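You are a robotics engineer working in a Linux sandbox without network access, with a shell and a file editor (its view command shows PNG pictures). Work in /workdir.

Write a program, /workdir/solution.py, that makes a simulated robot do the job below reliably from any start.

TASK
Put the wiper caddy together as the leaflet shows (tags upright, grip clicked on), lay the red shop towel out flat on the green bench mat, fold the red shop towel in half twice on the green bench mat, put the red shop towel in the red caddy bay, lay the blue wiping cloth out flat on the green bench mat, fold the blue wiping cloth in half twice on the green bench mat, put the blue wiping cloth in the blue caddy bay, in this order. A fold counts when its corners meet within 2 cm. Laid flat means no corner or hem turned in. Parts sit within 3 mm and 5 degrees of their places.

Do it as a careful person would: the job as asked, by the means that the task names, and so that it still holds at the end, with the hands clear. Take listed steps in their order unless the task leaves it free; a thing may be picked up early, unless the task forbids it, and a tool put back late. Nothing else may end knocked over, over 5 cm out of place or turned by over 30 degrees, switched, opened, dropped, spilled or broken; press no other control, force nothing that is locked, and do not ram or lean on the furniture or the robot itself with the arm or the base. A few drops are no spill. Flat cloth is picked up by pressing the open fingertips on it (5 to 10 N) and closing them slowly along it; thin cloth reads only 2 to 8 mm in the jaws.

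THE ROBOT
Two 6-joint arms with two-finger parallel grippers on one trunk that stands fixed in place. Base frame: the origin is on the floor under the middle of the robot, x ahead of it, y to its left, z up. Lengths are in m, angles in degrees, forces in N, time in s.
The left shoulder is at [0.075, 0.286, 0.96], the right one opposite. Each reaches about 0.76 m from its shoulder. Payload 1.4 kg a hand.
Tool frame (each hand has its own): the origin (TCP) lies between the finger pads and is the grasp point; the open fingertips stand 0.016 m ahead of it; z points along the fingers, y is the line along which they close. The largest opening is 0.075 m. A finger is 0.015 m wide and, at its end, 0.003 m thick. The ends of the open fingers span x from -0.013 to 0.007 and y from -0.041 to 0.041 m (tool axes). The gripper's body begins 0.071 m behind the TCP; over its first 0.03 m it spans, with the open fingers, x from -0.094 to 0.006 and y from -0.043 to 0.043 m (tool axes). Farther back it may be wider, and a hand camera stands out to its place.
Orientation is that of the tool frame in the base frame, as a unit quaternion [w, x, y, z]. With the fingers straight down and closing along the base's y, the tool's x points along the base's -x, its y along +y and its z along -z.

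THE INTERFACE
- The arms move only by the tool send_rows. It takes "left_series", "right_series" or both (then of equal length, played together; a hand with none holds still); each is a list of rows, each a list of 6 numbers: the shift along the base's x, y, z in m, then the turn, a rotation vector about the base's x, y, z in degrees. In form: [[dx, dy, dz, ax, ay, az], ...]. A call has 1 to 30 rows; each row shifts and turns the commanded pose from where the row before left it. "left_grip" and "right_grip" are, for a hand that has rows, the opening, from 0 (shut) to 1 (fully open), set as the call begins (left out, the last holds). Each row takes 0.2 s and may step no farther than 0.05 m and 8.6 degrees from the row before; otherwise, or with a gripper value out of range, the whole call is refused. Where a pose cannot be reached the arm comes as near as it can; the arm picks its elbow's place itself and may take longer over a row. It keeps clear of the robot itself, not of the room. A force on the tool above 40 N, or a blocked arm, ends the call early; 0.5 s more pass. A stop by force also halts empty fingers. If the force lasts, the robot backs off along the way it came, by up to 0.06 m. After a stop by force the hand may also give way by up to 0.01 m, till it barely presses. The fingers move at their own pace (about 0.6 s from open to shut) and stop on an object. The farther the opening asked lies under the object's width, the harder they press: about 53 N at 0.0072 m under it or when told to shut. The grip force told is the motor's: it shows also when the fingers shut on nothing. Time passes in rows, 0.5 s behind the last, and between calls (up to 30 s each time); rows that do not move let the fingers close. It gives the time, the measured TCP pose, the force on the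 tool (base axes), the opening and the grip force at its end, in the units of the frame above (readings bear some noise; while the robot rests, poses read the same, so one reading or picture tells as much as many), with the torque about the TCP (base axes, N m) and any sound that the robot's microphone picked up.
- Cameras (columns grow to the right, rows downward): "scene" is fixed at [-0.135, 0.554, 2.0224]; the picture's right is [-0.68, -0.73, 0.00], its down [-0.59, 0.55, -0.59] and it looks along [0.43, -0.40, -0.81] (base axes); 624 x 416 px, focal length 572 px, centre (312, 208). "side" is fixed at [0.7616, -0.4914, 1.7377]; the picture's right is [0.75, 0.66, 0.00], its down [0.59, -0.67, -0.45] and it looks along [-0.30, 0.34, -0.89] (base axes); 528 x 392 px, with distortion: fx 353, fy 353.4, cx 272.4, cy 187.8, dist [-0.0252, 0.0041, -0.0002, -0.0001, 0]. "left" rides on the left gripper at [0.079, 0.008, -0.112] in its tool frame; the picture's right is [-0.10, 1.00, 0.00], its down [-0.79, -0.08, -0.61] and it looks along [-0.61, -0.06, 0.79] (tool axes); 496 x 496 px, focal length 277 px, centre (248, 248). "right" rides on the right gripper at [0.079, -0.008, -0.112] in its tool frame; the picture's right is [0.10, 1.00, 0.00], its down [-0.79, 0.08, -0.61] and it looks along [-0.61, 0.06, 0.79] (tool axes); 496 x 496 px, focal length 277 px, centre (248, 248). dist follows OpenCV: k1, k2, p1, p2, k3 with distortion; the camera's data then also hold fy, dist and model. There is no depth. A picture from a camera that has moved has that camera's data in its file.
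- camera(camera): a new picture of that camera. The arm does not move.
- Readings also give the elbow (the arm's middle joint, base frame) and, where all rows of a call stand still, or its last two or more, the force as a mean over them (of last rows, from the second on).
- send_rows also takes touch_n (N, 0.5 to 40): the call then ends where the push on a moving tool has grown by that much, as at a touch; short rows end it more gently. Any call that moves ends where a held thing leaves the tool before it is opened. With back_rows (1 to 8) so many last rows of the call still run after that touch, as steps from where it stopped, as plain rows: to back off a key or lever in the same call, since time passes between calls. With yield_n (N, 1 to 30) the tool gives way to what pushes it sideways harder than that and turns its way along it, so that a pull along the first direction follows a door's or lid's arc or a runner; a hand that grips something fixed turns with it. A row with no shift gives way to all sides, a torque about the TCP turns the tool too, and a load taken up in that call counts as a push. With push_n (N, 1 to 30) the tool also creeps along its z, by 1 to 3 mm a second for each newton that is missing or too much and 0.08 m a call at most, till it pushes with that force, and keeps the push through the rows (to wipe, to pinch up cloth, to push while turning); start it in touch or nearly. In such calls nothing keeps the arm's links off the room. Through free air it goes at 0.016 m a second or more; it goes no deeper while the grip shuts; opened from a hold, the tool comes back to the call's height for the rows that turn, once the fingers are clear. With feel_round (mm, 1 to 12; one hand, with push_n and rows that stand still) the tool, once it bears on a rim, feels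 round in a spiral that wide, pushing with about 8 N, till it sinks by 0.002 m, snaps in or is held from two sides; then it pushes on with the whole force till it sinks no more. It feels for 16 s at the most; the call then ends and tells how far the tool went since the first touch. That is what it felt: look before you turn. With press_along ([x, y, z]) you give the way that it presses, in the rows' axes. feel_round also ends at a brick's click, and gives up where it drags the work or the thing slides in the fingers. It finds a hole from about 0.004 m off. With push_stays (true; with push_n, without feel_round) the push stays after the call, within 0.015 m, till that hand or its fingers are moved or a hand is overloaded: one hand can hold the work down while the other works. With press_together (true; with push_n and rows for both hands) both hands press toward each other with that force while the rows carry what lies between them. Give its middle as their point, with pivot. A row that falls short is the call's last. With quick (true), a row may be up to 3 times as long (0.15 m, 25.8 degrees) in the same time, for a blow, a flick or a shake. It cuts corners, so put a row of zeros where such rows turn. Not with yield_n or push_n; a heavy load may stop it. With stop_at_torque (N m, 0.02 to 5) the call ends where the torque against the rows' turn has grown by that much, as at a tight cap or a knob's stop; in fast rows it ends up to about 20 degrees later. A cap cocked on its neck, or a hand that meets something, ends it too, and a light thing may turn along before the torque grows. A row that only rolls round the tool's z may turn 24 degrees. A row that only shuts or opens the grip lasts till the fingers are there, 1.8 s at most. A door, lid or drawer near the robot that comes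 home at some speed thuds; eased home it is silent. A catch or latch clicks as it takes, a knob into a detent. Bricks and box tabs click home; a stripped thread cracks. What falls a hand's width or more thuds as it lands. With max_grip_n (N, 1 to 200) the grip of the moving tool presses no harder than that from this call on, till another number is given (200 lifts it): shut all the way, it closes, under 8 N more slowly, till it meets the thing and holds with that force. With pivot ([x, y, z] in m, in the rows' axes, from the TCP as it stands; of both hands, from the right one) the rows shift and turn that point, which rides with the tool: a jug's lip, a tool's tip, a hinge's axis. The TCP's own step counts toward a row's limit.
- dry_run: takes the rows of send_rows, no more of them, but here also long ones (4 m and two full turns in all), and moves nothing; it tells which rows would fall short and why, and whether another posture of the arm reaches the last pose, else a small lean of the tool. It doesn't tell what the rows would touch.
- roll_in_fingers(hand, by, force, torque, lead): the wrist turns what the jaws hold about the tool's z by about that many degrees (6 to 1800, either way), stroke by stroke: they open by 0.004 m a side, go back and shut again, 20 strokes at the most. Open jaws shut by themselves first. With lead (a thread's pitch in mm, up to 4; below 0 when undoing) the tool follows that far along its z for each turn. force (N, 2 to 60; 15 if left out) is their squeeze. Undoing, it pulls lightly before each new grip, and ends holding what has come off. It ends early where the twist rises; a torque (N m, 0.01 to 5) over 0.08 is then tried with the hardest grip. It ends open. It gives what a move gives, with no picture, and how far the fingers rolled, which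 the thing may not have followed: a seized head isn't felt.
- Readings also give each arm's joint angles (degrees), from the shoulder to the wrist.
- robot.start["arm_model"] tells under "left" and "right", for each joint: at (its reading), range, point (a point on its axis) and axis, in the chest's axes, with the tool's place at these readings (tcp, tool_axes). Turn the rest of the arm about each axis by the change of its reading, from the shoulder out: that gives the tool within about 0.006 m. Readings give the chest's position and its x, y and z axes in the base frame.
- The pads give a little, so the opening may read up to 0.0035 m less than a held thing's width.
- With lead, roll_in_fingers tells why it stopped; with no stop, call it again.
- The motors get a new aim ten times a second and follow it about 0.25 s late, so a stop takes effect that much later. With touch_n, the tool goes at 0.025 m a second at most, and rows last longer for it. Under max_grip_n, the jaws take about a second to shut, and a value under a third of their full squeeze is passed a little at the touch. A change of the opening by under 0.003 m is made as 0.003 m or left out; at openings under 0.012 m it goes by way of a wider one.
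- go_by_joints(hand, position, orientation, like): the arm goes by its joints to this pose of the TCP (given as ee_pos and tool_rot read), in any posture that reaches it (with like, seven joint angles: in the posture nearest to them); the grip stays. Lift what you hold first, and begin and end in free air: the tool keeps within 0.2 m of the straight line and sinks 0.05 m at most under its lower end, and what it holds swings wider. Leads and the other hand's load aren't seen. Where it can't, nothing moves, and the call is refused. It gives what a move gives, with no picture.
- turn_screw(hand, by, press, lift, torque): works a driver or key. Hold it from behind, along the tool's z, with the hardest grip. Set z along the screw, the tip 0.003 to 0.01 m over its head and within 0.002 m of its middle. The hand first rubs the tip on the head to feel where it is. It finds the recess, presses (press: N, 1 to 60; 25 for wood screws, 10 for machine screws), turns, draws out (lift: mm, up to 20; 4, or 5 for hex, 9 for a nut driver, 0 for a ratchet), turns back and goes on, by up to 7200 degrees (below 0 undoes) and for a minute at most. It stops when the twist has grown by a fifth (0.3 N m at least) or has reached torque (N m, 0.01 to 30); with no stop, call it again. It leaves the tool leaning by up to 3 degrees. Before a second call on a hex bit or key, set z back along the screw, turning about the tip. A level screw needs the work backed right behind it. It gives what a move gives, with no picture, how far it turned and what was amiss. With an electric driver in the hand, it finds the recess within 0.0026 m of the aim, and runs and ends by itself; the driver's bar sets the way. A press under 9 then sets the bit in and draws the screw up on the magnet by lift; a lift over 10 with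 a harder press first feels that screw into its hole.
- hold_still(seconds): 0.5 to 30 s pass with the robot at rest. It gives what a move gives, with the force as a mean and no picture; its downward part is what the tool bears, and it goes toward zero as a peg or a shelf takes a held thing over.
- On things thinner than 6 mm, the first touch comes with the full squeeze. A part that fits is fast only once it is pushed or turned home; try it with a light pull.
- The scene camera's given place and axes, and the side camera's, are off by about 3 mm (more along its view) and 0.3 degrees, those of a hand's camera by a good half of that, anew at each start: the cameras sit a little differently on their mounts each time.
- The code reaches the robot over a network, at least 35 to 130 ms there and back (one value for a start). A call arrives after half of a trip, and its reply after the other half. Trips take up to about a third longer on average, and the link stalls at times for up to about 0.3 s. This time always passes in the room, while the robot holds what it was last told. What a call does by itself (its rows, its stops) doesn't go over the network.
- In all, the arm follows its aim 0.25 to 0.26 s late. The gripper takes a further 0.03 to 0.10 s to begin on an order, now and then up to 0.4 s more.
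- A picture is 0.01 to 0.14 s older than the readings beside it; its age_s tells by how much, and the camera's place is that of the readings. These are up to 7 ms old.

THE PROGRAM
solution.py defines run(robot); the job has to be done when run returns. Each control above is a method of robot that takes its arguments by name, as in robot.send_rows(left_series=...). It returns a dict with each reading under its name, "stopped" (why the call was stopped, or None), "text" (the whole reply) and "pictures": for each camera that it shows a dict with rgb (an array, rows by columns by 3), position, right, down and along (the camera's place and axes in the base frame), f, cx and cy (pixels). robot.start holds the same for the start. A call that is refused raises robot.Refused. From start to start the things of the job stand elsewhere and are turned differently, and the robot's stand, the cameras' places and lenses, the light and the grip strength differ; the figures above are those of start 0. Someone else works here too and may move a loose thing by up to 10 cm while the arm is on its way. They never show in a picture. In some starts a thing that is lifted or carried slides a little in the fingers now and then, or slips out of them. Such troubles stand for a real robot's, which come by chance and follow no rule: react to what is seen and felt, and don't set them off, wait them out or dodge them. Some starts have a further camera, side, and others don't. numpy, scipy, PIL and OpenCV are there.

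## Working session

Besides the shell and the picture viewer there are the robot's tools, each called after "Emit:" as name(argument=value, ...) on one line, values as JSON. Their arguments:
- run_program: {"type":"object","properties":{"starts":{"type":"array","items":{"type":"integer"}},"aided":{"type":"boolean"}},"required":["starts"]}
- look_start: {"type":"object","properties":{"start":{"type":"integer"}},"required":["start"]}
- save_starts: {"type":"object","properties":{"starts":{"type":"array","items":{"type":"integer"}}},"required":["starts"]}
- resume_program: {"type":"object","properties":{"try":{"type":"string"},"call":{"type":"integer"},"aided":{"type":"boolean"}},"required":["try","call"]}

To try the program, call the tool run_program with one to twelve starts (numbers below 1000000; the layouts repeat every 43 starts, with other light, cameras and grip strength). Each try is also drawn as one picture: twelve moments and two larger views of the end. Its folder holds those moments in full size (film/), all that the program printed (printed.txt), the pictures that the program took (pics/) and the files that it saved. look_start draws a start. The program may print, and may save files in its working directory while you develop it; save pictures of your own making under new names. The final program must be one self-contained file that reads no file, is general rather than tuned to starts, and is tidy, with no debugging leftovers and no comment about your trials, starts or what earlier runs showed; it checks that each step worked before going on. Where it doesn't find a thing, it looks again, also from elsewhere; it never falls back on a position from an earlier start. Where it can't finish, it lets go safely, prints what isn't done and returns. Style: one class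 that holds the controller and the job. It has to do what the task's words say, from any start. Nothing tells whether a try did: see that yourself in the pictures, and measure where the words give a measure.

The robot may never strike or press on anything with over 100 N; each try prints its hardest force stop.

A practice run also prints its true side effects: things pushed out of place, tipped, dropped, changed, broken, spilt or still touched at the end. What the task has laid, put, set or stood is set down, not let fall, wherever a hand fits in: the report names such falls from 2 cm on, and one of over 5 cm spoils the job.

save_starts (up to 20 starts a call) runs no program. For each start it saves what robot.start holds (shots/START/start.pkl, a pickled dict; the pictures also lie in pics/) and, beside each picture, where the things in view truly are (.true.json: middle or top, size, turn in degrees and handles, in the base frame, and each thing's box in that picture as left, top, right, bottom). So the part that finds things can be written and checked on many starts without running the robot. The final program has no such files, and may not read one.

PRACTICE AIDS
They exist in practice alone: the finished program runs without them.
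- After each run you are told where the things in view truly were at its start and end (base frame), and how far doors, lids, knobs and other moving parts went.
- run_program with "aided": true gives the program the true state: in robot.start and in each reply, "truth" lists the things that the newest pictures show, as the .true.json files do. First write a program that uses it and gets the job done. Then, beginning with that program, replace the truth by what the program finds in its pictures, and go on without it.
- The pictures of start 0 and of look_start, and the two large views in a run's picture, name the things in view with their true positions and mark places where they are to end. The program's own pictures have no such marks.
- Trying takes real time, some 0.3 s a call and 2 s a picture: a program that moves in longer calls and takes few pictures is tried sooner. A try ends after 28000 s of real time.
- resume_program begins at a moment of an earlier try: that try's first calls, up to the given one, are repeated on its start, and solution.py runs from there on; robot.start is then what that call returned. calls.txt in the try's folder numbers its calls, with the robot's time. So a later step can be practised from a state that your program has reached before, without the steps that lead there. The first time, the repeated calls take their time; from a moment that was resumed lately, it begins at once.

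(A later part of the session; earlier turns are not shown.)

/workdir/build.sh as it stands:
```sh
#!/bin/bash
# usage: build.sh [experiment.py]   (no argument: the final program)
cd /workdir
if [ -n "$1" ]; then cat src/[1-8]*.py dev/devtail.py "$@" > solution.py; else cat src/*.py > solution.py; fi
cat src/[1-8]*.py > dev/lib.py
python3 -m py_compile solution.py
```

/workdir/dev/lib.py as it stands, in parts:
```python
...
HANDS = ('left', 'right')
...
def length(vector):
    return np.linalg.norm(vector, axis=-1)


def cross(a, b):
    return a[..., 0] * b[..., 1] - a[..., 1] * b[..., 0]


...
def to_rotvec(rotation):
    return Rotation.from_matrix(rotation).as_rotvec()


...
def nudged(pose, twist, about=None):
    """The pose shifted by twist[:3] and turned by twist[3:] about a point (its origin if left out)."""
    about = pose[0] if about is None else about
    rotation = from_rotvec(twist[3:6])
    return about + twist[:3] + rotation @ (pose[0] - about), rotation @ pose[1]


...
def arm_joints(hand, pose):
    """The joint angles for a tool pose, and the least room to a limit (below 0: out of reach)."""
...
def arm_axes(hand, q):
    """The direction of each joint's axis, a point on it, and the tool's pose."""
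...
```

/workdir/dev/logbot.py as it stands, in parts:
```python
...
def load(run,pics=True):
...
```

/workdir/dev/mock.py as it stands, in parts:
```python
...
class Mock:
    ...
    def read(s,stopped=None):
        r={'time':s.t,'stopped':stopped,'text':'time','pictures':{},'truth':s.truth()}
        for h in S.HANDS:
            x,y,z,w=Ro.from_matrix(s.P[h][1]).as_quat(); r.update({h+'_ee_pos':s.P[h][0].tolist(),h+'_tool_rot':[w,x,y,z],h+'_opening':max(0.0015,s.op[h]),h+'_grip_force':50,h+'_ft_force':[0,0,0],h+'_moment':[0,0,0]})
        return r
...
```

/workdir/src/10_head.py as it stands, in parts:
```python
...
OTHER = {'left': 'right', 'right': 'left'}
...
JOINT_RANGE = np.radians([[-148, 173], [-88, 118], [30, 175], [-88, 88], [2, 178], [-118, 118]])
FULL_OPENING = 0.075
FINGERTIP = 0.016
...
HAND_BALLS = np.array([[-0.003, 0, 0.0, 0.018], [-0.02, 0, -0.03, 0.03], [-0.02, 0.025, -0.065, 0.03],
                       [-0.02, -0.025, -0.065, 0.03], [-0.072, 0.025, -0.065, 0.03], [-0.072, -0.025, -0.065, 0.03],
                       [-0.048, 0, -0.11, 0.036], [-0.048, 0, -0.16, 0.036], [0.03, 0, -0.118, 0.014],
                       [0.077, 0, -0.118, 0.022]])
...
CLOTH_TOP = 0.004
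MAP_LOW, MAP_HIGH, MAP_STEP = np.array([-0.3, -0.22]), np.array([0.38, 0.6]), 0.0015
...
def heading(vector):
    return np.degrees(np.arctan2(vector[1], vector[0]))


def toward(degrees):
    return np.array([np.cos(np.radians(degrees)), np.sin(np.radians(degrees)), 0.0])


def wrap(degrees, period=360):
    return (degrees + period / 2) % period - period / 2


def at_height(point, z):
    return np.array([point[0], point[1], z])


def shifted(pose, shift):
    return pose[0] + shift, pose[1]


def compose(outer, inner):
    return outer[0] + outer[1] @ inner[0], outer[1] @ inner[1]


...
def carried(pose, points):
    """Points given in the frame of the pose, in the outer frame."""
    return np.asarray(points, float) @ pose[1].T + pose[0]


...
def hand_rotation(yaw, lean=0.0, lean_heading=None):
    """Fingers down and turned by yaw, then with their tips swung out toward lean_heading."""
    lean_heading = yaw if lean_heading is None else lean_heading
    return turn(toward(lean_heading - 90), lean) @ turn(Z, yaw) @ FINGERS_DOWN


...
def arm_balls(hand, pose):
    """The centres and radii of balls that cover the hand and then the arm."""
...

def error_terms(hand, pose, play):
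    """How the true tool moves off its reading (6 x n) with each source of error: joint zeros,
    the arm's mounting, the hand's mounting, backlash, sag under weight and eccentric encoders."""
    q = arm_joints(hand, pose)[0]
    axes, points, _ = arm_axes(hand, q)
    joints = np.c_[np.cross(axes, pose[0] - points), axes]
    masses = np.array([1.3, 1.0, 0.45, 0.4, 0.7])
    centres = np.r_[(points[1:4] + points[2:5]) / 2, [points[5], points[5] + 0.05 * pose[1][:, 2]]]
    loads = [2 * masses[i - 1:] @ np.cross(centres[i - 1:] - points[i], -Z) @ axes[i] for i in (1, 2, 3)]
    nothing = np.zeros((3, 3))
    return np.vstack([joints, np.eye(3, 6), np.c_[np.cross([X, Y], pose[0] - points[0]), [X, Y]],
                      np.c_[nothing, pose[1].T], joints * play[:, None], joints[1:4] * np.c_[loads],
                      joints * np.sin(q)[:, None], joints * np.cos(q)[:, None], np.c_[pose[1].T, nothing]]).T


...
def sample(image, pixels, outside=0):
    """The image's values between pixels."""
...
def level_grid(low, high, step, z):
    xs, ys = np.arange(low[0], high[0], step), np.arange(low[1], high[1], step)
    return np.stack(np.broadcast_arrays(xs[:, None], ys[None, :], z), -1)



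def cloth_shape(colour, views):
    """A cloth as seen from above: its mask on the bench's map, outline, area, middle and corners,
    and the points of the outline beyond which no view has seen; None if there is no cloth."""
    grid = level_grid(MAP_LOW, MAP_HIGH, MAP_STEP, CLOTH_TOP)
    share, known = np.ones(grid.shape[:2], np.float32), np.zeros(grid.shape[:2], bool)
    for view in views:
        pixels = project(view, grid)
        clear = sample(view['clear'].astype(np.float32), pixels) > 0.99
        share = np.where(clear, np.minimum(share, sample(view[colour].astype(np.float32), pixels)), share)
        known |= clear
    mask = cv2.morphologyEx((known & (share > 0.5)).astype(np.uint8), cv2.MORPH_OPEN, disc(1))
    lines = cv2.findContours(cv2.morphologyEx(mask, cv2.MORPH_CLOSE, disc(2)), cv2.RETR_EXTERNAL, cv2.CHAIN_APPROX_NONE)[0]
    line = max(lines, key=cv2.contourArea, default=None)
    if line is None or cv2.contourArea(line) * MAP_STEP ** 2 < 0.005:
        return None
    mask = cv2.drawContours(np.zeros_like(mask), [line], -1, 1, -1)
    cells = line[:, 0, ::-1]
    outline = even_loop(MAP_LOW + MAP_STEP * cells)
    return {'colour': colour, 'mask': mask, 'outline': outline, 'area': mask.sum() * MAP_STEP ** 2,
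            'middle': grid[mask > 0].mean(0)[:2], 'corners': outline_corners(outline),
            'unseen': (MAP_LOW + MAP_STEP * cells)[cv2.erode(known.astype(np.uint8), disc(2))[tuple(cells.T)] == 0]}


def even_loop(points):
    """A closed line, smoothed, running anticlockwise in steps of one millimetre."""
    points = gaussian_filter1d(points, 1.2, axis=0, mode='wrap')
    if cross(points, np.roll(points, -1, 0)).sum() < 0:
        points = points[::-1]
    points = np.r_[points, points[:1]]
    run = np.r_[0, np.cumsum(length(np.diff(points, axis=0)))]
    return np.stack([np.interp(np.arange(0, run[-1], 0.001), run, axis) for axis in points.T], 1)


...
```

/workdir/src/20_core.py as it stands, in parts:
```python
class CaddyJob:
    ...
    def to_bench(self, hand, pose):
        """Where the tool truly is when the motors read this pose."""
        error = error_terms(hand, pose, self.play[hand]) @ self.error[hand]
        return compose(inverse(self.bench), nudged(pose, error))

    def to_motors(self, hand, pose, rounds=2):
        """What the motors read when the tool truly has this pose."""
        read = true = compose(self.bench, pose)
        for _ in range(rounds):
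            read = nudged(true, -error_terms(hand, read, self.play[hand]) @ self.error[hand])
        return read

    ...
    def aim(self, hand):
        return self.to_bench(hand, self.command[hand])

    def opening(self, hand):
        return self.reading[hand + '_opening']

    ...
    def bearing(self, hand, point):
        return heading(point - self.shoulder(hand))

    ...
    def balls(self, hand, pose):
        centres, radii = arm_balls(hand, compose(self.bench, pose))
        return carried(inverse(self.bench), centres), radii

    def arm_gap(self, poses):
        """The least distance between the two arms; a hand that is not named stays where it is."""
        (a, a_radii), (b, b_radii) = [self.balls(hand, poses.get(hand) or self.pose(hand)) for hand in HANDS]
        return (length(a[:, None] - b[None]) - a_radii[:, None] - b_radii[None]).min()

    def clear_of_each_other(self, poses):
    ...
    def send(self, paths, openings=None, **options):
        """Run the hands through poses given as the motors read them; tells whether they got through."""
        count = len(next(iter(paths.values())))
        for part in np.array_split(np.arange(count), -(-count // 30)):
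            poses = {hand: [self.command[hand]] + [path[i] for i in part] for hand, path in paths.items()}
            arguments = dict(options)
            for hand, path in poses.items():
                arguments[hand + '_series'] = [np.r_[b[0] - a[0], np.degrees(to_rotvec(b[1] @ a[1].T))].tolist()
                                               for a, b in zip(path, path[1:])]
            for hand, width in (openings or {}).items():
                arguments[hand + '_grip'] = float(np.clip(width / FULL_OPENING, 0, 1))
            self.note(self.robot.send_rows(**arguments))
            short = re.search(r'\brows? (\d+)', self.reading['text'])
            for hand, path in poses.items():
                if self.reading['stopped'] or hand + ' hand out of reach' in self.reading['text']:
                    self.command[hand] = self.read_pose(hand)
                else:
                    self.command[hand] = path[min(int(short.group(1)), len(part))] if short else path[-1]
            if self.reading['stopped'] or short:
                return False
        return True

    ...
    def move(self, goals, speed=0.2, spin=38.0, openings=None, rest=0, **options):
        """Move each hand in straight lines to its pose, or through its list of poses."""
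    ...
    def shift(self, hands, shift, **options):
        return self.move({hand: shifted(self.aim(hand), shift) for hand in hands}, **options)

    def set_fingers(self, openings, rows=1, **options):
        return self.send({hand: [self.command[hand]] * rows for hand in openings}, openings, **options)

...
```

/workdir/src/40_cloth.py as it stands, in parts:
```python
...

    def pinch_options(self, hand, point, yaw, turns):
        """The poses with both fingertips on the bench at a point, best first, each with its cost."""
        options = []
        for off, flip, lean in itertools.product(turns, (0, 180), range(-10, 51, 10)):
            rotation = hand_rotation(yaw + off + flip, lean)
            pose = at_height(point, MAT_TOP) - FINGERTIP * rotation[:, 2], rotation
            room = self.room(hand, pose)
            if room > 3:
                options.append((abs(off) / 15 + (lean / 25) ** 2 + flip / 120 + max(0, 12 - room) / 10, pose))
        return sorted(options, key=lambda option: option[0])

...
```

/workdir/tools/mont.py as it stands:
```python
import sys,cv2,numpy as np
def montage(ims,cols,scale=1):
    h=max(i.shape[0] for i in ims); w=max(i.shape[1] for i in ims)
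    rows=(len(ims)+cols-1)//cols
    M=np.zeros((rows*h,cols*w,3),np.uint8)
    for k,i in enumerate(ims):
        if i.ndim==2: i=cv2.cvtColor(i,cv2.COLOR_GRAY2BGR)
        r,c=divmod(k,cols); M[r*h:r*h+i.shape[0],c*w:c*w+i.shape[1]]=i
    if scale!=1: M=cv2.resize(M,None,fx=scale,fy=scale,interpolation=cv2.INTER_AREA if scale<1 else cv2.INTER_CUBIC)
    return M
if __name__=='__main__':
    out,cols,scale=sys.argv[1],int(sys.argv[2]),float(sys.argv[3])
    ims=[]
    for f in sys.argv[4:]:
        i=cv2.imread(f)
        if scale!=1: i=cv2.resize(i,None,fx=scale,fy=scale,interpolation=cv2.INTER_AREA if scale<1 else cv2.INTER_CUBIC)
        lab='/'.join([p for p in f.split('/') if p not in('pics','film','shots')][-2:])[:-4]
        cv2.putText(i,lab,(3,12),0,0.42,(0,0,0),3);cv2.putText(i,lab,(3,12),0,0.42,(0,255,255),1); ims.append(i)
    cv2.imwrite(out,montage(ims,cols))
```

View /workdir/v/a.png

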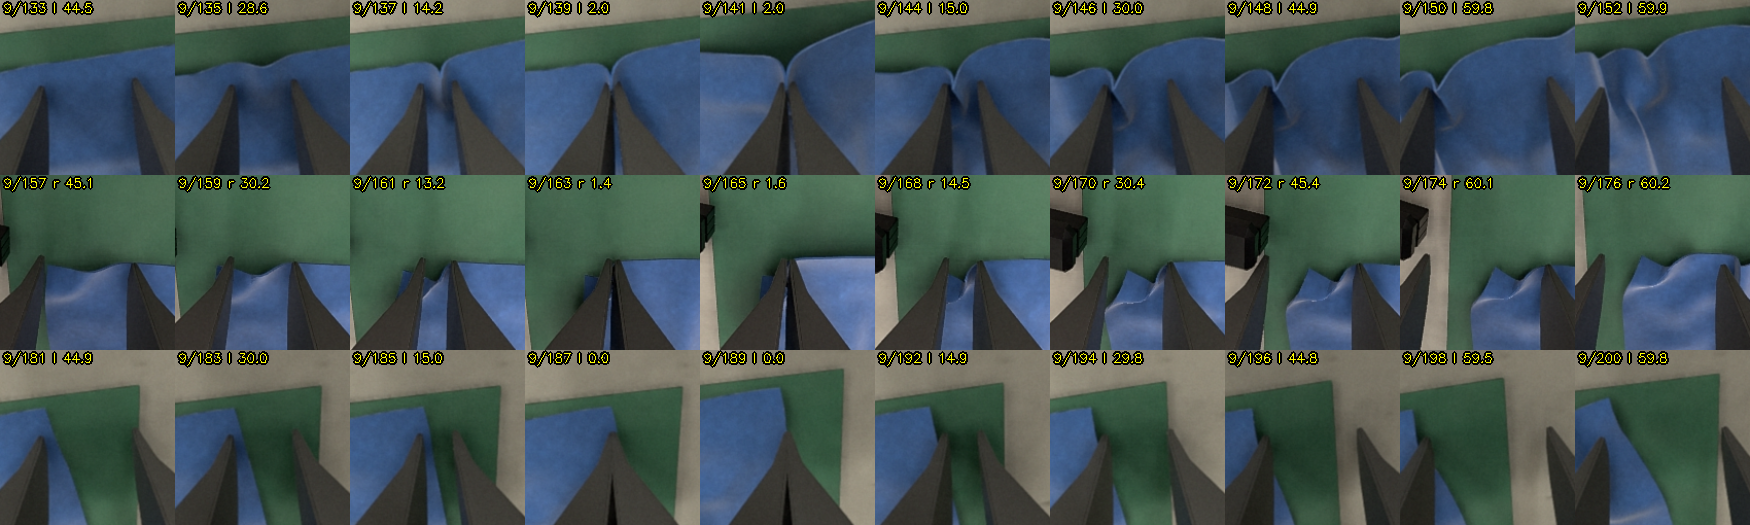

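```bash
cd /workdir && python3 - <<'E'
import sys,re; sys.path.insert(0,'/workdir/dev')
from dv import *
def P(r,h):
    w,x,y,z=r[h+'_tool_rot']; return np.array(r[h+'_ee_pos']),Rotation.from_quat([x,y,z,w]).as_matrix()
D=[];T=[];FF=[]
for run in ['011_start9','010_start9']+['008_start%d'%s for s in (3,4,5,7)]:
    L=load('/workdir/runs/'+run,False)
    cmd={h:P(L[0][3],h) for h in HANDS} if run[:3]=='008' else pickle.load(open('runs/008_start9/st/0129.pkl','rb'))['command']
    for n,name,kw,r,dt in L[1:]:
        if name!='send_rows': continue
        if r['stopped'] or 'reach' in r['text'] or 'push_n' in kw: break
        for h in HANDS:
            for row in kw.get(h+'_series',[]): cmd[h]=nudged(cmd[h],np.r_[row[:3],np.radians(row[3:])])
            if h+'_series' not in kw: continue
            p=P(r,h); q=arm_joints(h,p)[0]; ax,pt,_=arm_axes(h,q); J=np.c_[np.cross(ax,p[0]-pt),ax]
            D.append(q-arm_joints(h,cmd[h])[0]); T.append(J@np.r_[r[h+'_ft_force'],r[h+'_moment']]); FF.append(length(r[h+'_ft_force']))
D=np.array(D);T=np.array(T);FF=np.array(FF)
for k in range(6):
    a=np.polyfit(D[:,k],T[:,k],1); print(k,'K %.1f off %.2f'%tuple(a),'res %.3f'%np.std(T[:,k]-np.polyval(a,D[:,k])),'range deg',np.degrees([D[:,k].min(),D[:,k].max()]).round(2),'free torque sd %.2f'%T[FF<3.5,k].std(),'corr %.2f'%np.corrcoef(D[:,k],T[:,k])[0,1])
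E
```

```text
0 K 4.7 off -0.00 res 0.244 range deg [-0.64  0.54] free torque sd 0.22 corr 0.07
1 K 53.1 off -0.08 res 0.649 range deg [-3.04  1.76] free torque sd 0.48 corr 0.76
2 K 16.5 off -0.10 res 0.578 range deg [-3.12  2.31] free torque sd 0.49 corr 0.37
3 K 5.5 off 0.07 res 0.403 range deg [-4.32  3.14] free torque sd 0.32 corr 0.21
4 K 9.5 off 0.01 res 0.104 range deg [-1.7   1.75] free torque sd 0.10 corr 0.52
5 K 2.7 off 0.00 res 0.060 range deg [-1.14  0.75] free torque sd 0.05 corr 0.23
```

```bash
cd /workdir && python3 - <<'E'
import sys,re; sys.path.insert(0,'/workdir/dev')
from dv import *
def P(r,h):
    w,x,y,z=r[h+'_tool_rot']; return np.array(r[h+'_ee_pos']),Rotation.from_quat([x,y,z,w]).as_matrix()
for run in ['011_start9']+['008_start%d'%s for s in (3,4,5,7,1,2,6)]:
    L=load('/workdir/runs/'+run,False)
    cmd={h:P(L[0][3],h) for h in HANDS} if run[:3]=='008' else pickle.load(open('runs/008_start9/st/0129.pkl','rb'))['command']
    for n,name,kw,r,dt in L[1:]:
        if name!='send_rows': continue
        if r['stopped'] or 'reach' in r['text'] or 'push_n' in kw: break
        for h in HANDS:
            for row in kw.get(h+'_series',[]): cmd[h]=nudged(cmd[h],np.r_[row[:3],np.radians(row[3:])])
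            if h+'_series' not in kw: continue
            p=P(r,h); q=arm_joints(h,p)[0]; ax,pt,_=arm_axes(h,q); J=np.c_[np.cross(ax,p[0]-pt),ax]
            if r[h+'_ft_force'][2]>3.4: print(run[:3],n,'dq',np.degrees(q-arm_joints(h,cmd[h])[0]).round(1),'tau',(J@np.r_[r[h+'_ft_force'],r[h+'_moment']]).round(1),'arm',J[1:5,2].round(2),r[h+'_ft_force'],'rot',np.degrees(to_rotvec(p[1]@cmd[h][1].T)).round(1))
E
```

```text
011 132 dq [-0.2 -0.9 -1.6  2.  -0.2 -0.5] tau [ 0.4 -1.1  0.1  0.7  0.   0.1] arm [-0.39 -0.19  0.02  0.04] [-2.3, 0.2, 4.2] rot [-0.4 -0.3 -0.2]
011 134 dq [-0.1 -1.1 -1.1  2.2  0.1 -0.1] tau [ 0.2 -2.3 -0.8  0.5  0.1  0.1] arm [-0.39 -0.19  0.03  0.04] [-1.3, -0.1, 6.6] rot [ 0.1 -0.   0.1]
011 138 dq [-0.1 -1.1 -1.1  2.1  0.2 -0.3] tau [ 0.2 -1.6 -0.4  0.5  0.1  0.1] arm [-0.39 -0.19  0.03  0.04] [-1.5, 0.3, 5.0] rot [ 0.2 -0.1 -0.2]
011 142 dq [-0.1 -1.2 -0.9  1.5  0.2 -0. ] tau [-0.1 -2.2 -0.7  0.4  0.2  0. ] arm [-0.39 -0.19  0.02  0.04] [-1.0, 0.7, 6.1] rot [-0.2 -0.6  0.1]
011 147 dq [-0.4 -1.3 -1.1 -0.1  0.9 -0.6] tau [-0.1 -1.4 -0.8  0.   0.2 -0. ] arm [-0.4  -0.2   0.01  0.04] [0.7, 0.0, 3.5] rot [-0.5 -2.6 -0.2]
011 149 dq [-0.4 -1.2 -1.3 -0.8  1.7 -0.8] tau [-0.3 -1.6 -1.  -0.1  0.2 -0. ] arm [-0.41 -0.2   0.01  0.04] [1.2, 0.3, 3.7] rot [-0.2 -3.8 -0.4]
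011 156 dq [ 0.  -2.7  1.7  0.8 -0.1 -0.6] tau [-0.4 -2.8 -1.5 -0.   0.3 -0. ] arm [-0.5  -0.25  0.    0.04] [1.0, -0.4, 5.6] rot [ 0.2 -0.2  0.6]
011 158 dq [ 0.1 -2.6  1.6  1.4  0.1  0. ] tau [ 0.  -1.6 -0.5  0.4  0.1  0.1] arm [-0.5  -0.24  0.01  0.04] [-1.5, -0.5, 3.9] rot [-0.3  0.4  0.1]
011 160 dq [ 0.1 -2.3  1.2  2.  -0.  -0. ] tau [ 0.4 -1.9 -0.6  0.6  0.   0.1] arm [-0.5  -0.24  0.01  0.04] [-2.0, 0.1, 4.8] rot [-0.3  0.7  0.1]
011 162 dq [ 0.2 -2.8  2.3  1.2 -0.1 -0.1] tau [ 0.6 -2.2 -0.3  1.  -0.   0.2] arm [-0.5  -0.24  0.01  0.04] [-4.2, -0.5, 6.0] rot [-0.2  0.7  0.3]
011 166 dq [ 0.1 -2.1  0.7  0.4 -0.2 -0.5] tau [ 0.1 -1.9 -0.6  0.4  0.1  0. ] arm [-0.51 -0.26 -0.01  0.04] [-1.6, -0.4, 4.5] rot [ 0.5 -0.8  0.7]
011 169 dq [ 0.2 -1.9  0.1 -1.1  0.8 -0.8] tau [-0.1 -1.8 -0.8  0.1  0.2  0. ] arm [-0.51 -0.27 -0.02  0.04] [-0.3, -0.2, 3.6] rot [ 0.5 -3.   0.8]
011 180 dq [-0.2 -0.2 -2.7  2.1  0.1 -0.3] tau [ 0.  -1.8 -0.8  0.1  0.1  0. ] arm [-0.51 -0.25  0.    0.04] [0.0, -0.1, 3.6] rot [-0.2 -0.7 -0.1]
011 182 dq [-0.2  0.1 -3.1  3.   0.  -0.2] tau [ 0.1 -2.4 -1.6 -0.6  0.2 -0.1] arm [-0.5  -0.25  0.    0.04] [2.7, -1.0, 3.8] rot [ 0. -0. -0.]
008 46 dq [-0.  -1.1 -0.6  1.   0.   0.3] tau [ 0.1 -1.1  0.2  1.  -0.1  0.2] arm [-0.5  -0.25  0.   -0.01] [-3.2, 2.3, 3.9] rot [-0.4 -0.5  0.3]
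008 46 dq [ 0.2 -2.6 -0.4  0.6  1.5 -0.6] tau [ 0.9 -3.8 -0.8 -0.   0.4 -0.1] arm [-0.32 -0.2  -0.07  0.06] [-6.0, -1.6, 14.7] rot [ 0.5 -2.6  0.1]
008 47 dq [ 0.3 -2.2 -0.6 -0.9  1.7 -0.4] tau [ 0.4 -2.7 -0.4  0.1  0.5 -0.1] arm [-0.33 -0.2  -0.07  0.06] [-4.5, -1.7, 10.8] rot [ 1.4 -3.6 -0.1]
008 32 dq [-0.2 -2.5 -0.8  1.7 -0.9 -0.2] tau [-0.4 -2.7 -0.9  0.4 -0.4 -0.1] arm [-0.19 -0.15 -0.03 -0.05] [-2.9, 3.4, 18.2] rot [-1.3 -1.3  0. ]
008 33 dq [-0.3 -2.  -1.3  0.4 -1.7 -0.1] tau [-0.2 -2.3 -1.2 -0.  -0.4 -0. ] arm [-0.2  -0.15 -0.03 -0.05] [-1.2, 1.7, 13.5] rot [-2.4 -2.5  0.1]
008 34 dq [-0.2 -0.8 -0.6  0.7  0.1 -0.2] tau [-0.2 -2.8 -1.8 -0.7  0.1 -0. ] arm [-0.6  -0.35 -0.1  -0.01] [1.3, 0.7, 4.4] rot [ 0.4 -0.6  0.2]
008 55 dq [-0.2 -1.6 -0.4  1.5 -0.2 -0.3] tau [ 0.  -1.5  0.1  0.8 -0.  -0. ] arm [-0.34 -0.17  0.02 -0.02] [-2.6, 0.3, 6.0] rot [-0.3 -0.5 -0.1]
008 55 dq [-0.1 -1.6 -0.4  1.3  0.  -0. ] tau [ 0.2 -2.6 -1.4 -0.  -0.1  0. ] arm [-0.47 -0.24 -0.01 -0.01] [-0.3, 0.3, 5.6] rot [ 0.5 -0.5 -0.1]
008 56 dq [-0.1 -1.6 -0.3  1.3  0.4 -0.2] tau [ 0.1 -1.5 -0.   0.7 -0.  -0. ] arm [-0.34 -0.17  0.02 -0.02] [-2.3, 0.2, 5.7] rot [ 0.3 -0.7 -0.1]
008 56 dq [ 0.1 -1.6 -0.4  0.4 -0.5  0.1] tau [ 0.3 -1.8 -1.  -0.1 -0.2  0. ] arm [-0.48 -0.25 -0.01 -0.01] [-0.2, 0.6, 3.7] rot [ 1.5 -0.7  0.1]
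008 34 dq [ 0.1 -1.1 -0.9  0.4  0.1  0.1] tau [ 0.3 -3.4 -2.3 -0.7 -0.1 -0. ] arm [-0.52 -0.29 -0.06  0.  ] [1.8, -0.1, 6.0] rot [ 0.3 -1.6 -0. ]
008 46 dq [-0.1 -1.8 -1.1  2.6  0.1  0.2] tau [ 0.2 -3.1 -0.3  0.8 -0.1 -0. ] arm [-0.41 -0.25 -0.05  0.  ] [-4.0, 3.5, 10.0] rot [-0.2 -0.2  0.3]
008 46 dq [-0.  -1.  -0.7  1.2 -0.4 -0.1] tau [ 0.2 -1.3 -0.   0.8 -0.2 -0.1] arm [-0.45 -0.21  0.03 -0.06] [-2.6, -0.9, 4.3] rot [ 0.5 -0.4  0. ]
008 47 dq [ 0.1 -1.7 -1.1  1.6 -0.2  0.3] tau [ 0.1 -2.2 -0.6  0.2 -0.   0. ] arm [-0.42 -0.25 -0.06  0.  ] [-1.8, 1.5, 6.5] rot [-1.1 -0.7  0.1]
008 58 dq [ 0.2 -1.6 -0.5  1.5  0.1  0.3] tau [ 0.4 -3.2 -1.4  0.3 -0.   0. ] arm [-0.38 -0.21 -0.01  0.02] [-1.3, -0.7, 9.3] rot [-0.1 -0.5  0.2]
008 58 dq [ 0.2 -1.3 -1.   1.8  0.6  0.3] tau [-0.2 -2.3 -0.7  0.4  0.2  0. ] arm [-0.42 -0.22 -0.01  0.01] [-1.2, -1.7, 6.4] rot [-0.1 -0.7 -0.3]
008 59 dq [ 0.  -1.7 -0.3  1.4  0.3  0.4] tau [ 0.2 -2.6 -1.2  0.2  0.1  0. ] arm [-0.38 -0.21 -0.01  0.02] [-1.0, -0.1, 7.5] rot [ 0.  -0.6  0.4]
008 59 dq [ 0.  -1.5 -0.7  0.5  1.4  0.1] tau [-0.7 -1.3 -0.4  0.2  0.4 -0.1] arm [-0.42 -0.23 -0.01  0.01] [0.4, -1.9, 3.6] rot [ 0.3 -2.2 -0.3]
008 70 dq [-0.2 -1.8 -0.2  1.1  0.1  0.2] tau [-0.5 -1.9 -0.5  0.5  0.3  0.1] arm [-0.39 -0.21 -0.01  0.02] [-1.3, 1.6, 6.0] rot [-0.2 -0.8  0.4]
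008 70 dq [ 0.1 -1.8 -0.6  2.1  0.4  0.2] tau [-0.1 -2.1 -0.7  0.4  0.2  0. ] arm [-0.41 -0.22 -0.01  0.01] [-1.1, -1.2, 5.8] rot [-0.  -0.4 -0.2]
008 71 dq [-0.1 -1.6 -0.5  1.5  0.2  0.1] tau [ 0.  -1.7 -0.3  0.5  0.1  0.1] arm [-0.39 -0.21 -0.01  0.02] [-2.0, 0.6, 5.5] rot [-0.  -0.7  0.1]
008 71 dq [-0.  -1.7 -0.6  0.9  1.   0. ] tau [-0.2 -2.9 -1.5  0.   0.1  0. ] arm [-0.42 -0.23 -0.01  0.01] [0.0, -0.5, 7.1] rot [ 0.3 -1.7 -0.2]
008 82 dq [ 0.2 -1.2 -0.6  1.   0.   0.3] tau [-0.1 -1.6 -0.3  0.5  0.  -0. ] arm [-0.39 -0.18  0.03  0.  ] [-1.5, 0.7, 4.8] rot [-0.2 -0.8  0.1]
008 82 dq [ 0.2 -1.4 -0.5  1.3  0.5  0.3] tau [-0.1 -2.4 -1.1  0.3  0.2  0. ] arm [-0.41 -0.2   0.03  0.02] [-0.1, -0.3, 6.0] rot [ 0.1 -0.8 -0.2]
008 83 dq [ 0.2 -1.2 -0.7  1.3 -0.   0.3] tau [ 0.4 -1.5 -0.5  0.3 -0.2  0. ] arm [-0.39 -0.18  0.03  0.  ] [-1.2, -0.7, 4.4] rot [-0.2 -0.7  0.1]
008 83 dq [ 0.2 -1.6 -0.4  0.3  0.9  0.1] tau [-0.4 -2.1 -0.8  0.4  0.3 -0. ] arm [-0.42 -0.2   0.03  0.02] [0.1, -1.2, 5.4] rot [ 0.6 -1.8 -0. ]
008 46 dq [-0.2 -1.7 -0.3  1.3 -0.3 -0.2] tau [ 0.1 -2.2 -0.6  0.6 -0.3 -0. ] arm [-0.34 -0.17  0.02 -0.02] [-1.8, 0.3, 7.5] rot [-0.3 -0.7 -0.1]
008 46 dq [-0.2 -1.4 -0.7  1.6  0.4 -0.1] tau [ 0.1 -2.4 -0.8  0.5  0.2  0.1] arm [-0.38 -0.2   0.    0.04] [-1.3, -0.9, 7.3] rot [ 0.1 -0.6 -0. ]
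008 47 dq [-0.2 -1.4 -0.9  1.6 -1.1 -0.2] tau [-0.  -1.5 -0.8  0.1 -0.1 -0. ] arm [-0.34 -0.17  0.02 -0.02] [0.2, 0.1, 4.5] rot [-1.2 -0.5 -0.1]
008 47 dq [-0.1 -1.4 -0.7  1.2  0.6 -0.1] tau [ 0.4 -2.5 -1.   0.3  0.1  0. ] arm [-0.38 -0.2  -0.    0.04] [-1.6, -0.1, 7.2] rot [ 0.3 -1.  -0. ]
008 58 dq [-0.  -2.4 -0.1  1.6  0.4  0. ] tau [ 0.1 -2.6 -1.3  0.   0.1 -0. ] arm [-0.3  -0.19 -0.02  0.01] [-1.3, 0.2, 9.5] rot [-0.  -0.9  0.1]
008 58 dq [-0.1 -1.5 -0.5  1.8  0.1  0.3] tau [ 0.2 -1.8  0.   0.9 -0.1  0.2] arm [-0.4  -0.21  0.    0.01] [-2.9, -1.8, 6.3] rot [ 0.1 -0.2 -0.4]
008 59 dq [-0.2 -1.9 -0.8  1.2  0.4 -0.1] tau [-0.1 -1.9 -0.7  0.2  0.1  0. ] arm [-0.31 -0.19 -0.03  0.01] [-1.2, 0.8, 7.1] rot [-0.2 -1.7  0.2]
008 59 dq [ 0.1 -1.4 -0.8  2.   0.1  0.1] tau [ 0.  -2.4 -0.9  0.3  0.   0.1] arm [-0.4  -0.21  0.    0.01] [-0.9, -0.7, 6.6] rot [ 0.  -0.2 -0.1]
008 32 dq [ 0.  -2.4 -0.4  2.  -0.7 -0.1] tau [-0.4 -2.7 -1.   0.6 -0.3 -0.1] arm [-0.19 -0.12  0.01 -0.05] [-2.7, 2.0, 16.4] rot [-0.7 -0.9 -0.2]
008 33 dq [-0.1 -1.9 -0.8  0.4 -2.  -0.2] tau [-0.5 -2.9 -2.1 -0.2 -0.3 -0. ] arm [-0.2  -0.13 -0.   -0.05] [0.3, 2.4, 14.4] rot [-1.8 -2.4 -0.2]
008 44 dq [-0.2 -1.6 -0.6  1.7 -0.1 -0.2] tau [ 0.  -2.5 -1.3  0.2  0.1 -0. ] arm [-0.34 -0.17  0.03  0.03] [0.1, -0.1, 7.3] rot [-0.3 -0.4 -0. ]
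008 44 dq [ 0.1 -1.4 -0.2  1.2 -0.1 -0.1] tau [ 0.4 -1.9 -0.7  0.3 -0.2  0. ] arm [-0.39 -0.19  0.03 -0.02] [-0.9, 0.7, 5.1] rot [ 0.2 -0.3  0.2]
008 45 dq [ 0.2 -1.6 -0.6  2.6 -0.5  0.3] tau [ 0.6 -1.8 -0.5  0.5 -0.2  0.1] arm [-0.34 -0.16  0.03  0.02] [-2.0, -0.6, 6.2] rot [-0.1  0.6  0.1]
008 34 dq [ 0.3 -1.5 -0.5  1.6 -0.4  0.3] tau [-0.2 -1.6 -0.3  0.5 -0.2 -0.1] arm [-0.2  -0.11  0.02 -0.04] [-2.2, 0.3, 9.1] rot [-0.3 -0.5  0. ]
008 35 dq [ 0.  -1.5 -0.4  0.3 -1.1  0.1] tau [-0.2 -1.3 -0.6  0.2 -0.1 -0. ] arm [-0.21 -0.12  0.02 -0.05] [-0.7, 0.8, 6.5] rot [-0.4 -1.9  0.1]
008 46 dq [ 0.3 -1.4 -0.4  0.7  0.   0.3] tau [-0.2 -2.6 -1.4 -0.1 -0.  -0. ] arm [-0.49 -0.24  0.01 -0.02] [0.9, -0.2, 5.1] rot [-0.5 -0.9 -0. ]
008 46 dq [ 0.4 -1.5 -0.8  1.9 -0.4  0.2] tau [-0.2 -2.  -0.3  0.6 -0.2 -0.1] arm [-0.37 -0.19  0.01 -0.05] [-2.0, -1.9, 6.7] rot [ 0.6 -0.2  0.2]
008 47 dq [ 0.2 -1.4 -0.5  0.7 -0.3  0.3] tau [-0.4 -1.9 -0.8  0.3  0.1  0. ] arm [-0.49 -0.24  0.01 -0.02] [-0.4, 1.2, 4.2] rot [-0.8 -0.7  0.1]
008 47 dq [ 0.1 -1.4 -1.1  0.4 -1.1  0.2] tau [ 0.1 -1.7 -0.6  0.2 -0.3 -0. ] arm [-0.38 -0.2   0.   -0.05] [-1.0, -0.4, 5.1] rot [ 2.  -1.3 -0. ]
```

```bash
cd /workdir && grep -h "^TOP" runs/008_start{0,2,4,6}/dev.txt | awk '$4>0.6{printf "%.3f ", sqrt($3/$4)}'; echo; grep -h "^TOP" runs/008_start{1,3,7,9}/dev.txt | awk '$4>0.6{printf "%.3f ", sqrt($3/$4)}'; echo
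python3 - <<'E'
s=open('src/10_head.py').read()
s=s.replace("FULL_OPENING = 0.075","JOINT_STIFFNESS = np.array([80.0, 80.0, 80.0, 10.0, 10.0, 10.0])\nTRUNK_FRONT, TRUNK_TOP = 0.16, 0.9\nFULL_OPENING = 0.075")
s=s.replace("""            'middle': grid""","""            'depth': cv2.distanceTransform(mask, cv2.DIST_L2, 5) * MAP_STEP,
            'middle': grid""")
s=s.replace('''def even_loop(''','''def on_map(image, points):
    return sample(image, ((np.asarray(points)[..., :2] - MAP_LOW) / MAP_STEP)[..., ::-1])


def pinch_spot(cloth, target, yaw, width):
    """The point nearest the target at which both fingertips, that far apart, come down on the cloth."""
    points = level_grid(target - 0.06, target + 0.06, 0.002, 0.0).reshape(-1, 3)
    depth = np.min([on_map(cloth['depth'], points + way * (width / 2 + 0.002) * toward(yaw + 90) + end * toward(yaw))
                    for way in (1, -1) for end in (-0.007, 0.005)], 0)
    return points[np.argmin(length(points[:, :2] - target) + 10 * np.maximum(0.008 - depth, 0)), :2]


def even_loop(''')
open('src/10_head.py','w').write(s)
s=open('src/20_core.py').read()
s=s.replace('''    def arm_gap(''','''    def trunk_gap(self, hand, pose):
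        centres, radii = arm_balls(hand, compose(self.bench, pose))
        return (np.maximum(centres[:, 0] - TRUNK_FRONT, centres[:, 2] - TRUNK_TOP) - radii)[:len(HAND_BALLS) + 2].min()

    def pushing(self, hand, pose, force):
        """The command under which the soft joints hold this pose while the fingertips exert the force."""
        axes, points, tool = arm_axes(hand, arm_joints(hand, self.to_motors(hand, pose))[0])
        give = np.cross(axes, carried(tool, FINGERTIP * Z) - points) @ (self.bench[1] @ force) / JOINT_STIFFNESS
        return self.to_bench(hand, nudged(tool, give @ np.c_[np.cross(axes, tool[0] - points), axes]))

    def arm_gap(''')
s=s.replace('''                if self.reading['stopped'] or hand + ' hand out of reach' in self.reading['text']:
''','''                if 'lies on the row' in self.reading['text']:
                    line = [nudged(a, share * np.r_[b[0] - a[0], to_rotvec(b[1] @ a[1].T)])
                            for a, b in zip(path, path[1:]) for share in np.linspace(0, 1, 21)]
                    self.command[hand] = min(line, key=lambda pose: length(pose[0] - self.reading[hand + '_ee_pos']))
                elif self.reading['stopped'] or hand + ' hand out of reach' in self.reading['text']:
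''')
open('src/20_core.py','w').write(s)
s=open('src/40_cloth.py').read()
s=s[:s.index("    def pinch_options")]+'''    def pinch_options(self, hand, cloth, target, width, yaw=None):
        """Poses with both fingertips level on the cloth near the target, best first, each with its cost."""
        options = []
        first = self.bearing(hand, at_height(target, 0)) if yaw is None else yaw
        for off in range(-165, 181, 15):
            spot = pinch_spot(cloth, target, first + off, width)
            cost = length(spot - target) / 0.012 + abs(off) / 120 + (0 if yaw is None else abs(wrap(off, 180)) / 20)
            for lean in range(-10, 51, 10):
                rotation = hand_rotation(first + off, lean)
                pose = at_height(spot, self.touch_height(rotation)) - FINGERTIP * rotation[:, 2], rotation
                if arm_joints(hand, compose(self.bench, pose))[1] > -0.2:
                    room = self.room(hand, pose)
                    if room > 3 and self.trunk_gap(hand, pose) > 0:
                        options.append((cost + (lean / 22) ** 2 + max(0, 12 - room) / 10, pose))
        return sorted(options, key=lambda option: option[0])

    @staticmethod
    def touch_height(rotation):
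        """The height of the fingertips' middle when their lowest edge lies on the cloth."""
        return CLOTH_TOP + max(-0.007 * rotation[2, 0], 0.013 * rotation[2, 0])

    def pinch_pair(self, cloth, targets, width):
        """The best poses for both hands to pinch near their targets with the arms apart, and their cost."""
        choices = [[(cost, pose, self.balls(hand, pose)) for cost, pose in self.pinch_options(
            hand, cloth, targets[hand], width, heading(targets[OTHER[hand]] - targets[hand]))[:45]] for hand in HANDS]
        for left, right in sorted(itertools.product(*choices), key=lambda pair: pair[0][0] + pair[1][0]):
            if ball_gap(left[2], right[2]) > 0.022:
                return {'left': left[1], 'right': right[1]}, left[0] + right[0]
        return None, np.inf

    def holds_cloth(self, hands):
        return all(self.opening(hand) > 0.0008 for hand in hands)

    def press(self, poses, force):
        """Set the fingertips down at the poses and press on the bench."""
        trail = {hand: self.aim(hand)[0] - self.pose(hand)[0] for hand in poses}
        return self.move({hand: [shifted(pose, trail[hand]), shifted(self.pushing(hand, pose, -force * Z), trail[hand])]
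                          for hand, pose in poses.items()}, speed=0.035)

    def pinch(self, poses, width):
        """Press the open fingertips on the cloth and close them; tells whether every hand has caught it."""
        height = max(0.1, min(self.pose(hand)[0][2] for hand in poses) - 0.18)
        if not self.move({hand: [shifted(pose, height * Z), shifted(pose, 0.012 * Z)] for hand, pose in poses.items()},
                         openings=dict.fromkeys(poses, width)):
            return False
        self.press(poses, self.force)
        self.set_fingers(dict.fromkeys(poses, 0.0), max_grip_n=self.squeeze)
        self.move({hand: shifted(pose, 0.03 * Z) for hand, pose in poses.items()}, speed=0.1)
        return self.holds_cloth(poses)

    def let_go(self, hands, width=0.03):
        self.set_fingers(dict.fromkeys(hands, width))
        self.shift(hands, 0.08 * Z)
'''
open('src/40_cloth.py','w').write(s)
s=open('src/20_core.py').read()
s=s.replace('''        (a, a_radii), (b, b_radii) = [self.balls(hand, poses.get(hand) or self.pose(hand)) for hand in HANDS]
        return (length(a[:, None] - b[None]) - a_radii[:, None] - b_radii[None]).min()
''','''        return ball_gap(*[self.balls(hand, poses.get(hand) or self.pose(hand)) for hand in HANDS])
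''')
open('src/20_core.py','w').write(s)
s=open('src/10_head.py').read()
s=s.replace('''def error_terms(''','''def ball_gap(a, b):
    return (length(a[0][:, None] - b[0][None]) - a[1][:, None] - b[1][None]).min()


def error_terms(''')
open('src/10_head.py','w').write(s)
E
```

```text
0.272 0.272 0.270 0.271 0.274 0.270 0.270 0.269 0.273 0.270 0.270 0.270 0.270 0.270 
0.272 0.277 0.275 0.276 0.276 0.276 0.274 0.275 0.275 0.275 0.274 0.275 0.273 0.277 0.272 0.275 0.274 
```

```bash
cd /workdir && ls && wc -l src/* exp/* dev/* && cat build.sh && cat src/10_head.py
```

```text
__pycache__
build.sh
dev
exp
pics
runs
shots
solution.py
src
start0
tools
v
    390 src/10_head.py
    383 src/20_core.py
     78 src/40_cloth.py
      8 exp/common.py
     19 exp/e1.py
     39 exp/e2.py
     10 exp/e3.py
     63 exp/e4.py
     16 exp/e5.py
     16 exp/e6.py
      0 dev/__pycache__
     32 dev/base0.py
   6292 dev/cal004.pkl
   6480 dev/cal004b.pkl
     37 dev/devtail.py
     36 dev/dv.py
     34 dev/kin.py
    802 dev/lib.py
     31 dev/logbot.py
     51 dev/mock.py
     21 dev/t1.py
     12 dev/t10.py
     15 dev/t2.py
     35 dev/t3.py
     26 dev/t4.py
     12 dev/t5.py
     35 dev/t6.py
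     62 dev/t7.py
     69 dev/t8.py
     79 dev/t9.py
      9 dev/tips.py
     29 dev/tops.py
     41 dev/vis0.py
  15262 totalwc: dev/__pycache__: Is a directory
```

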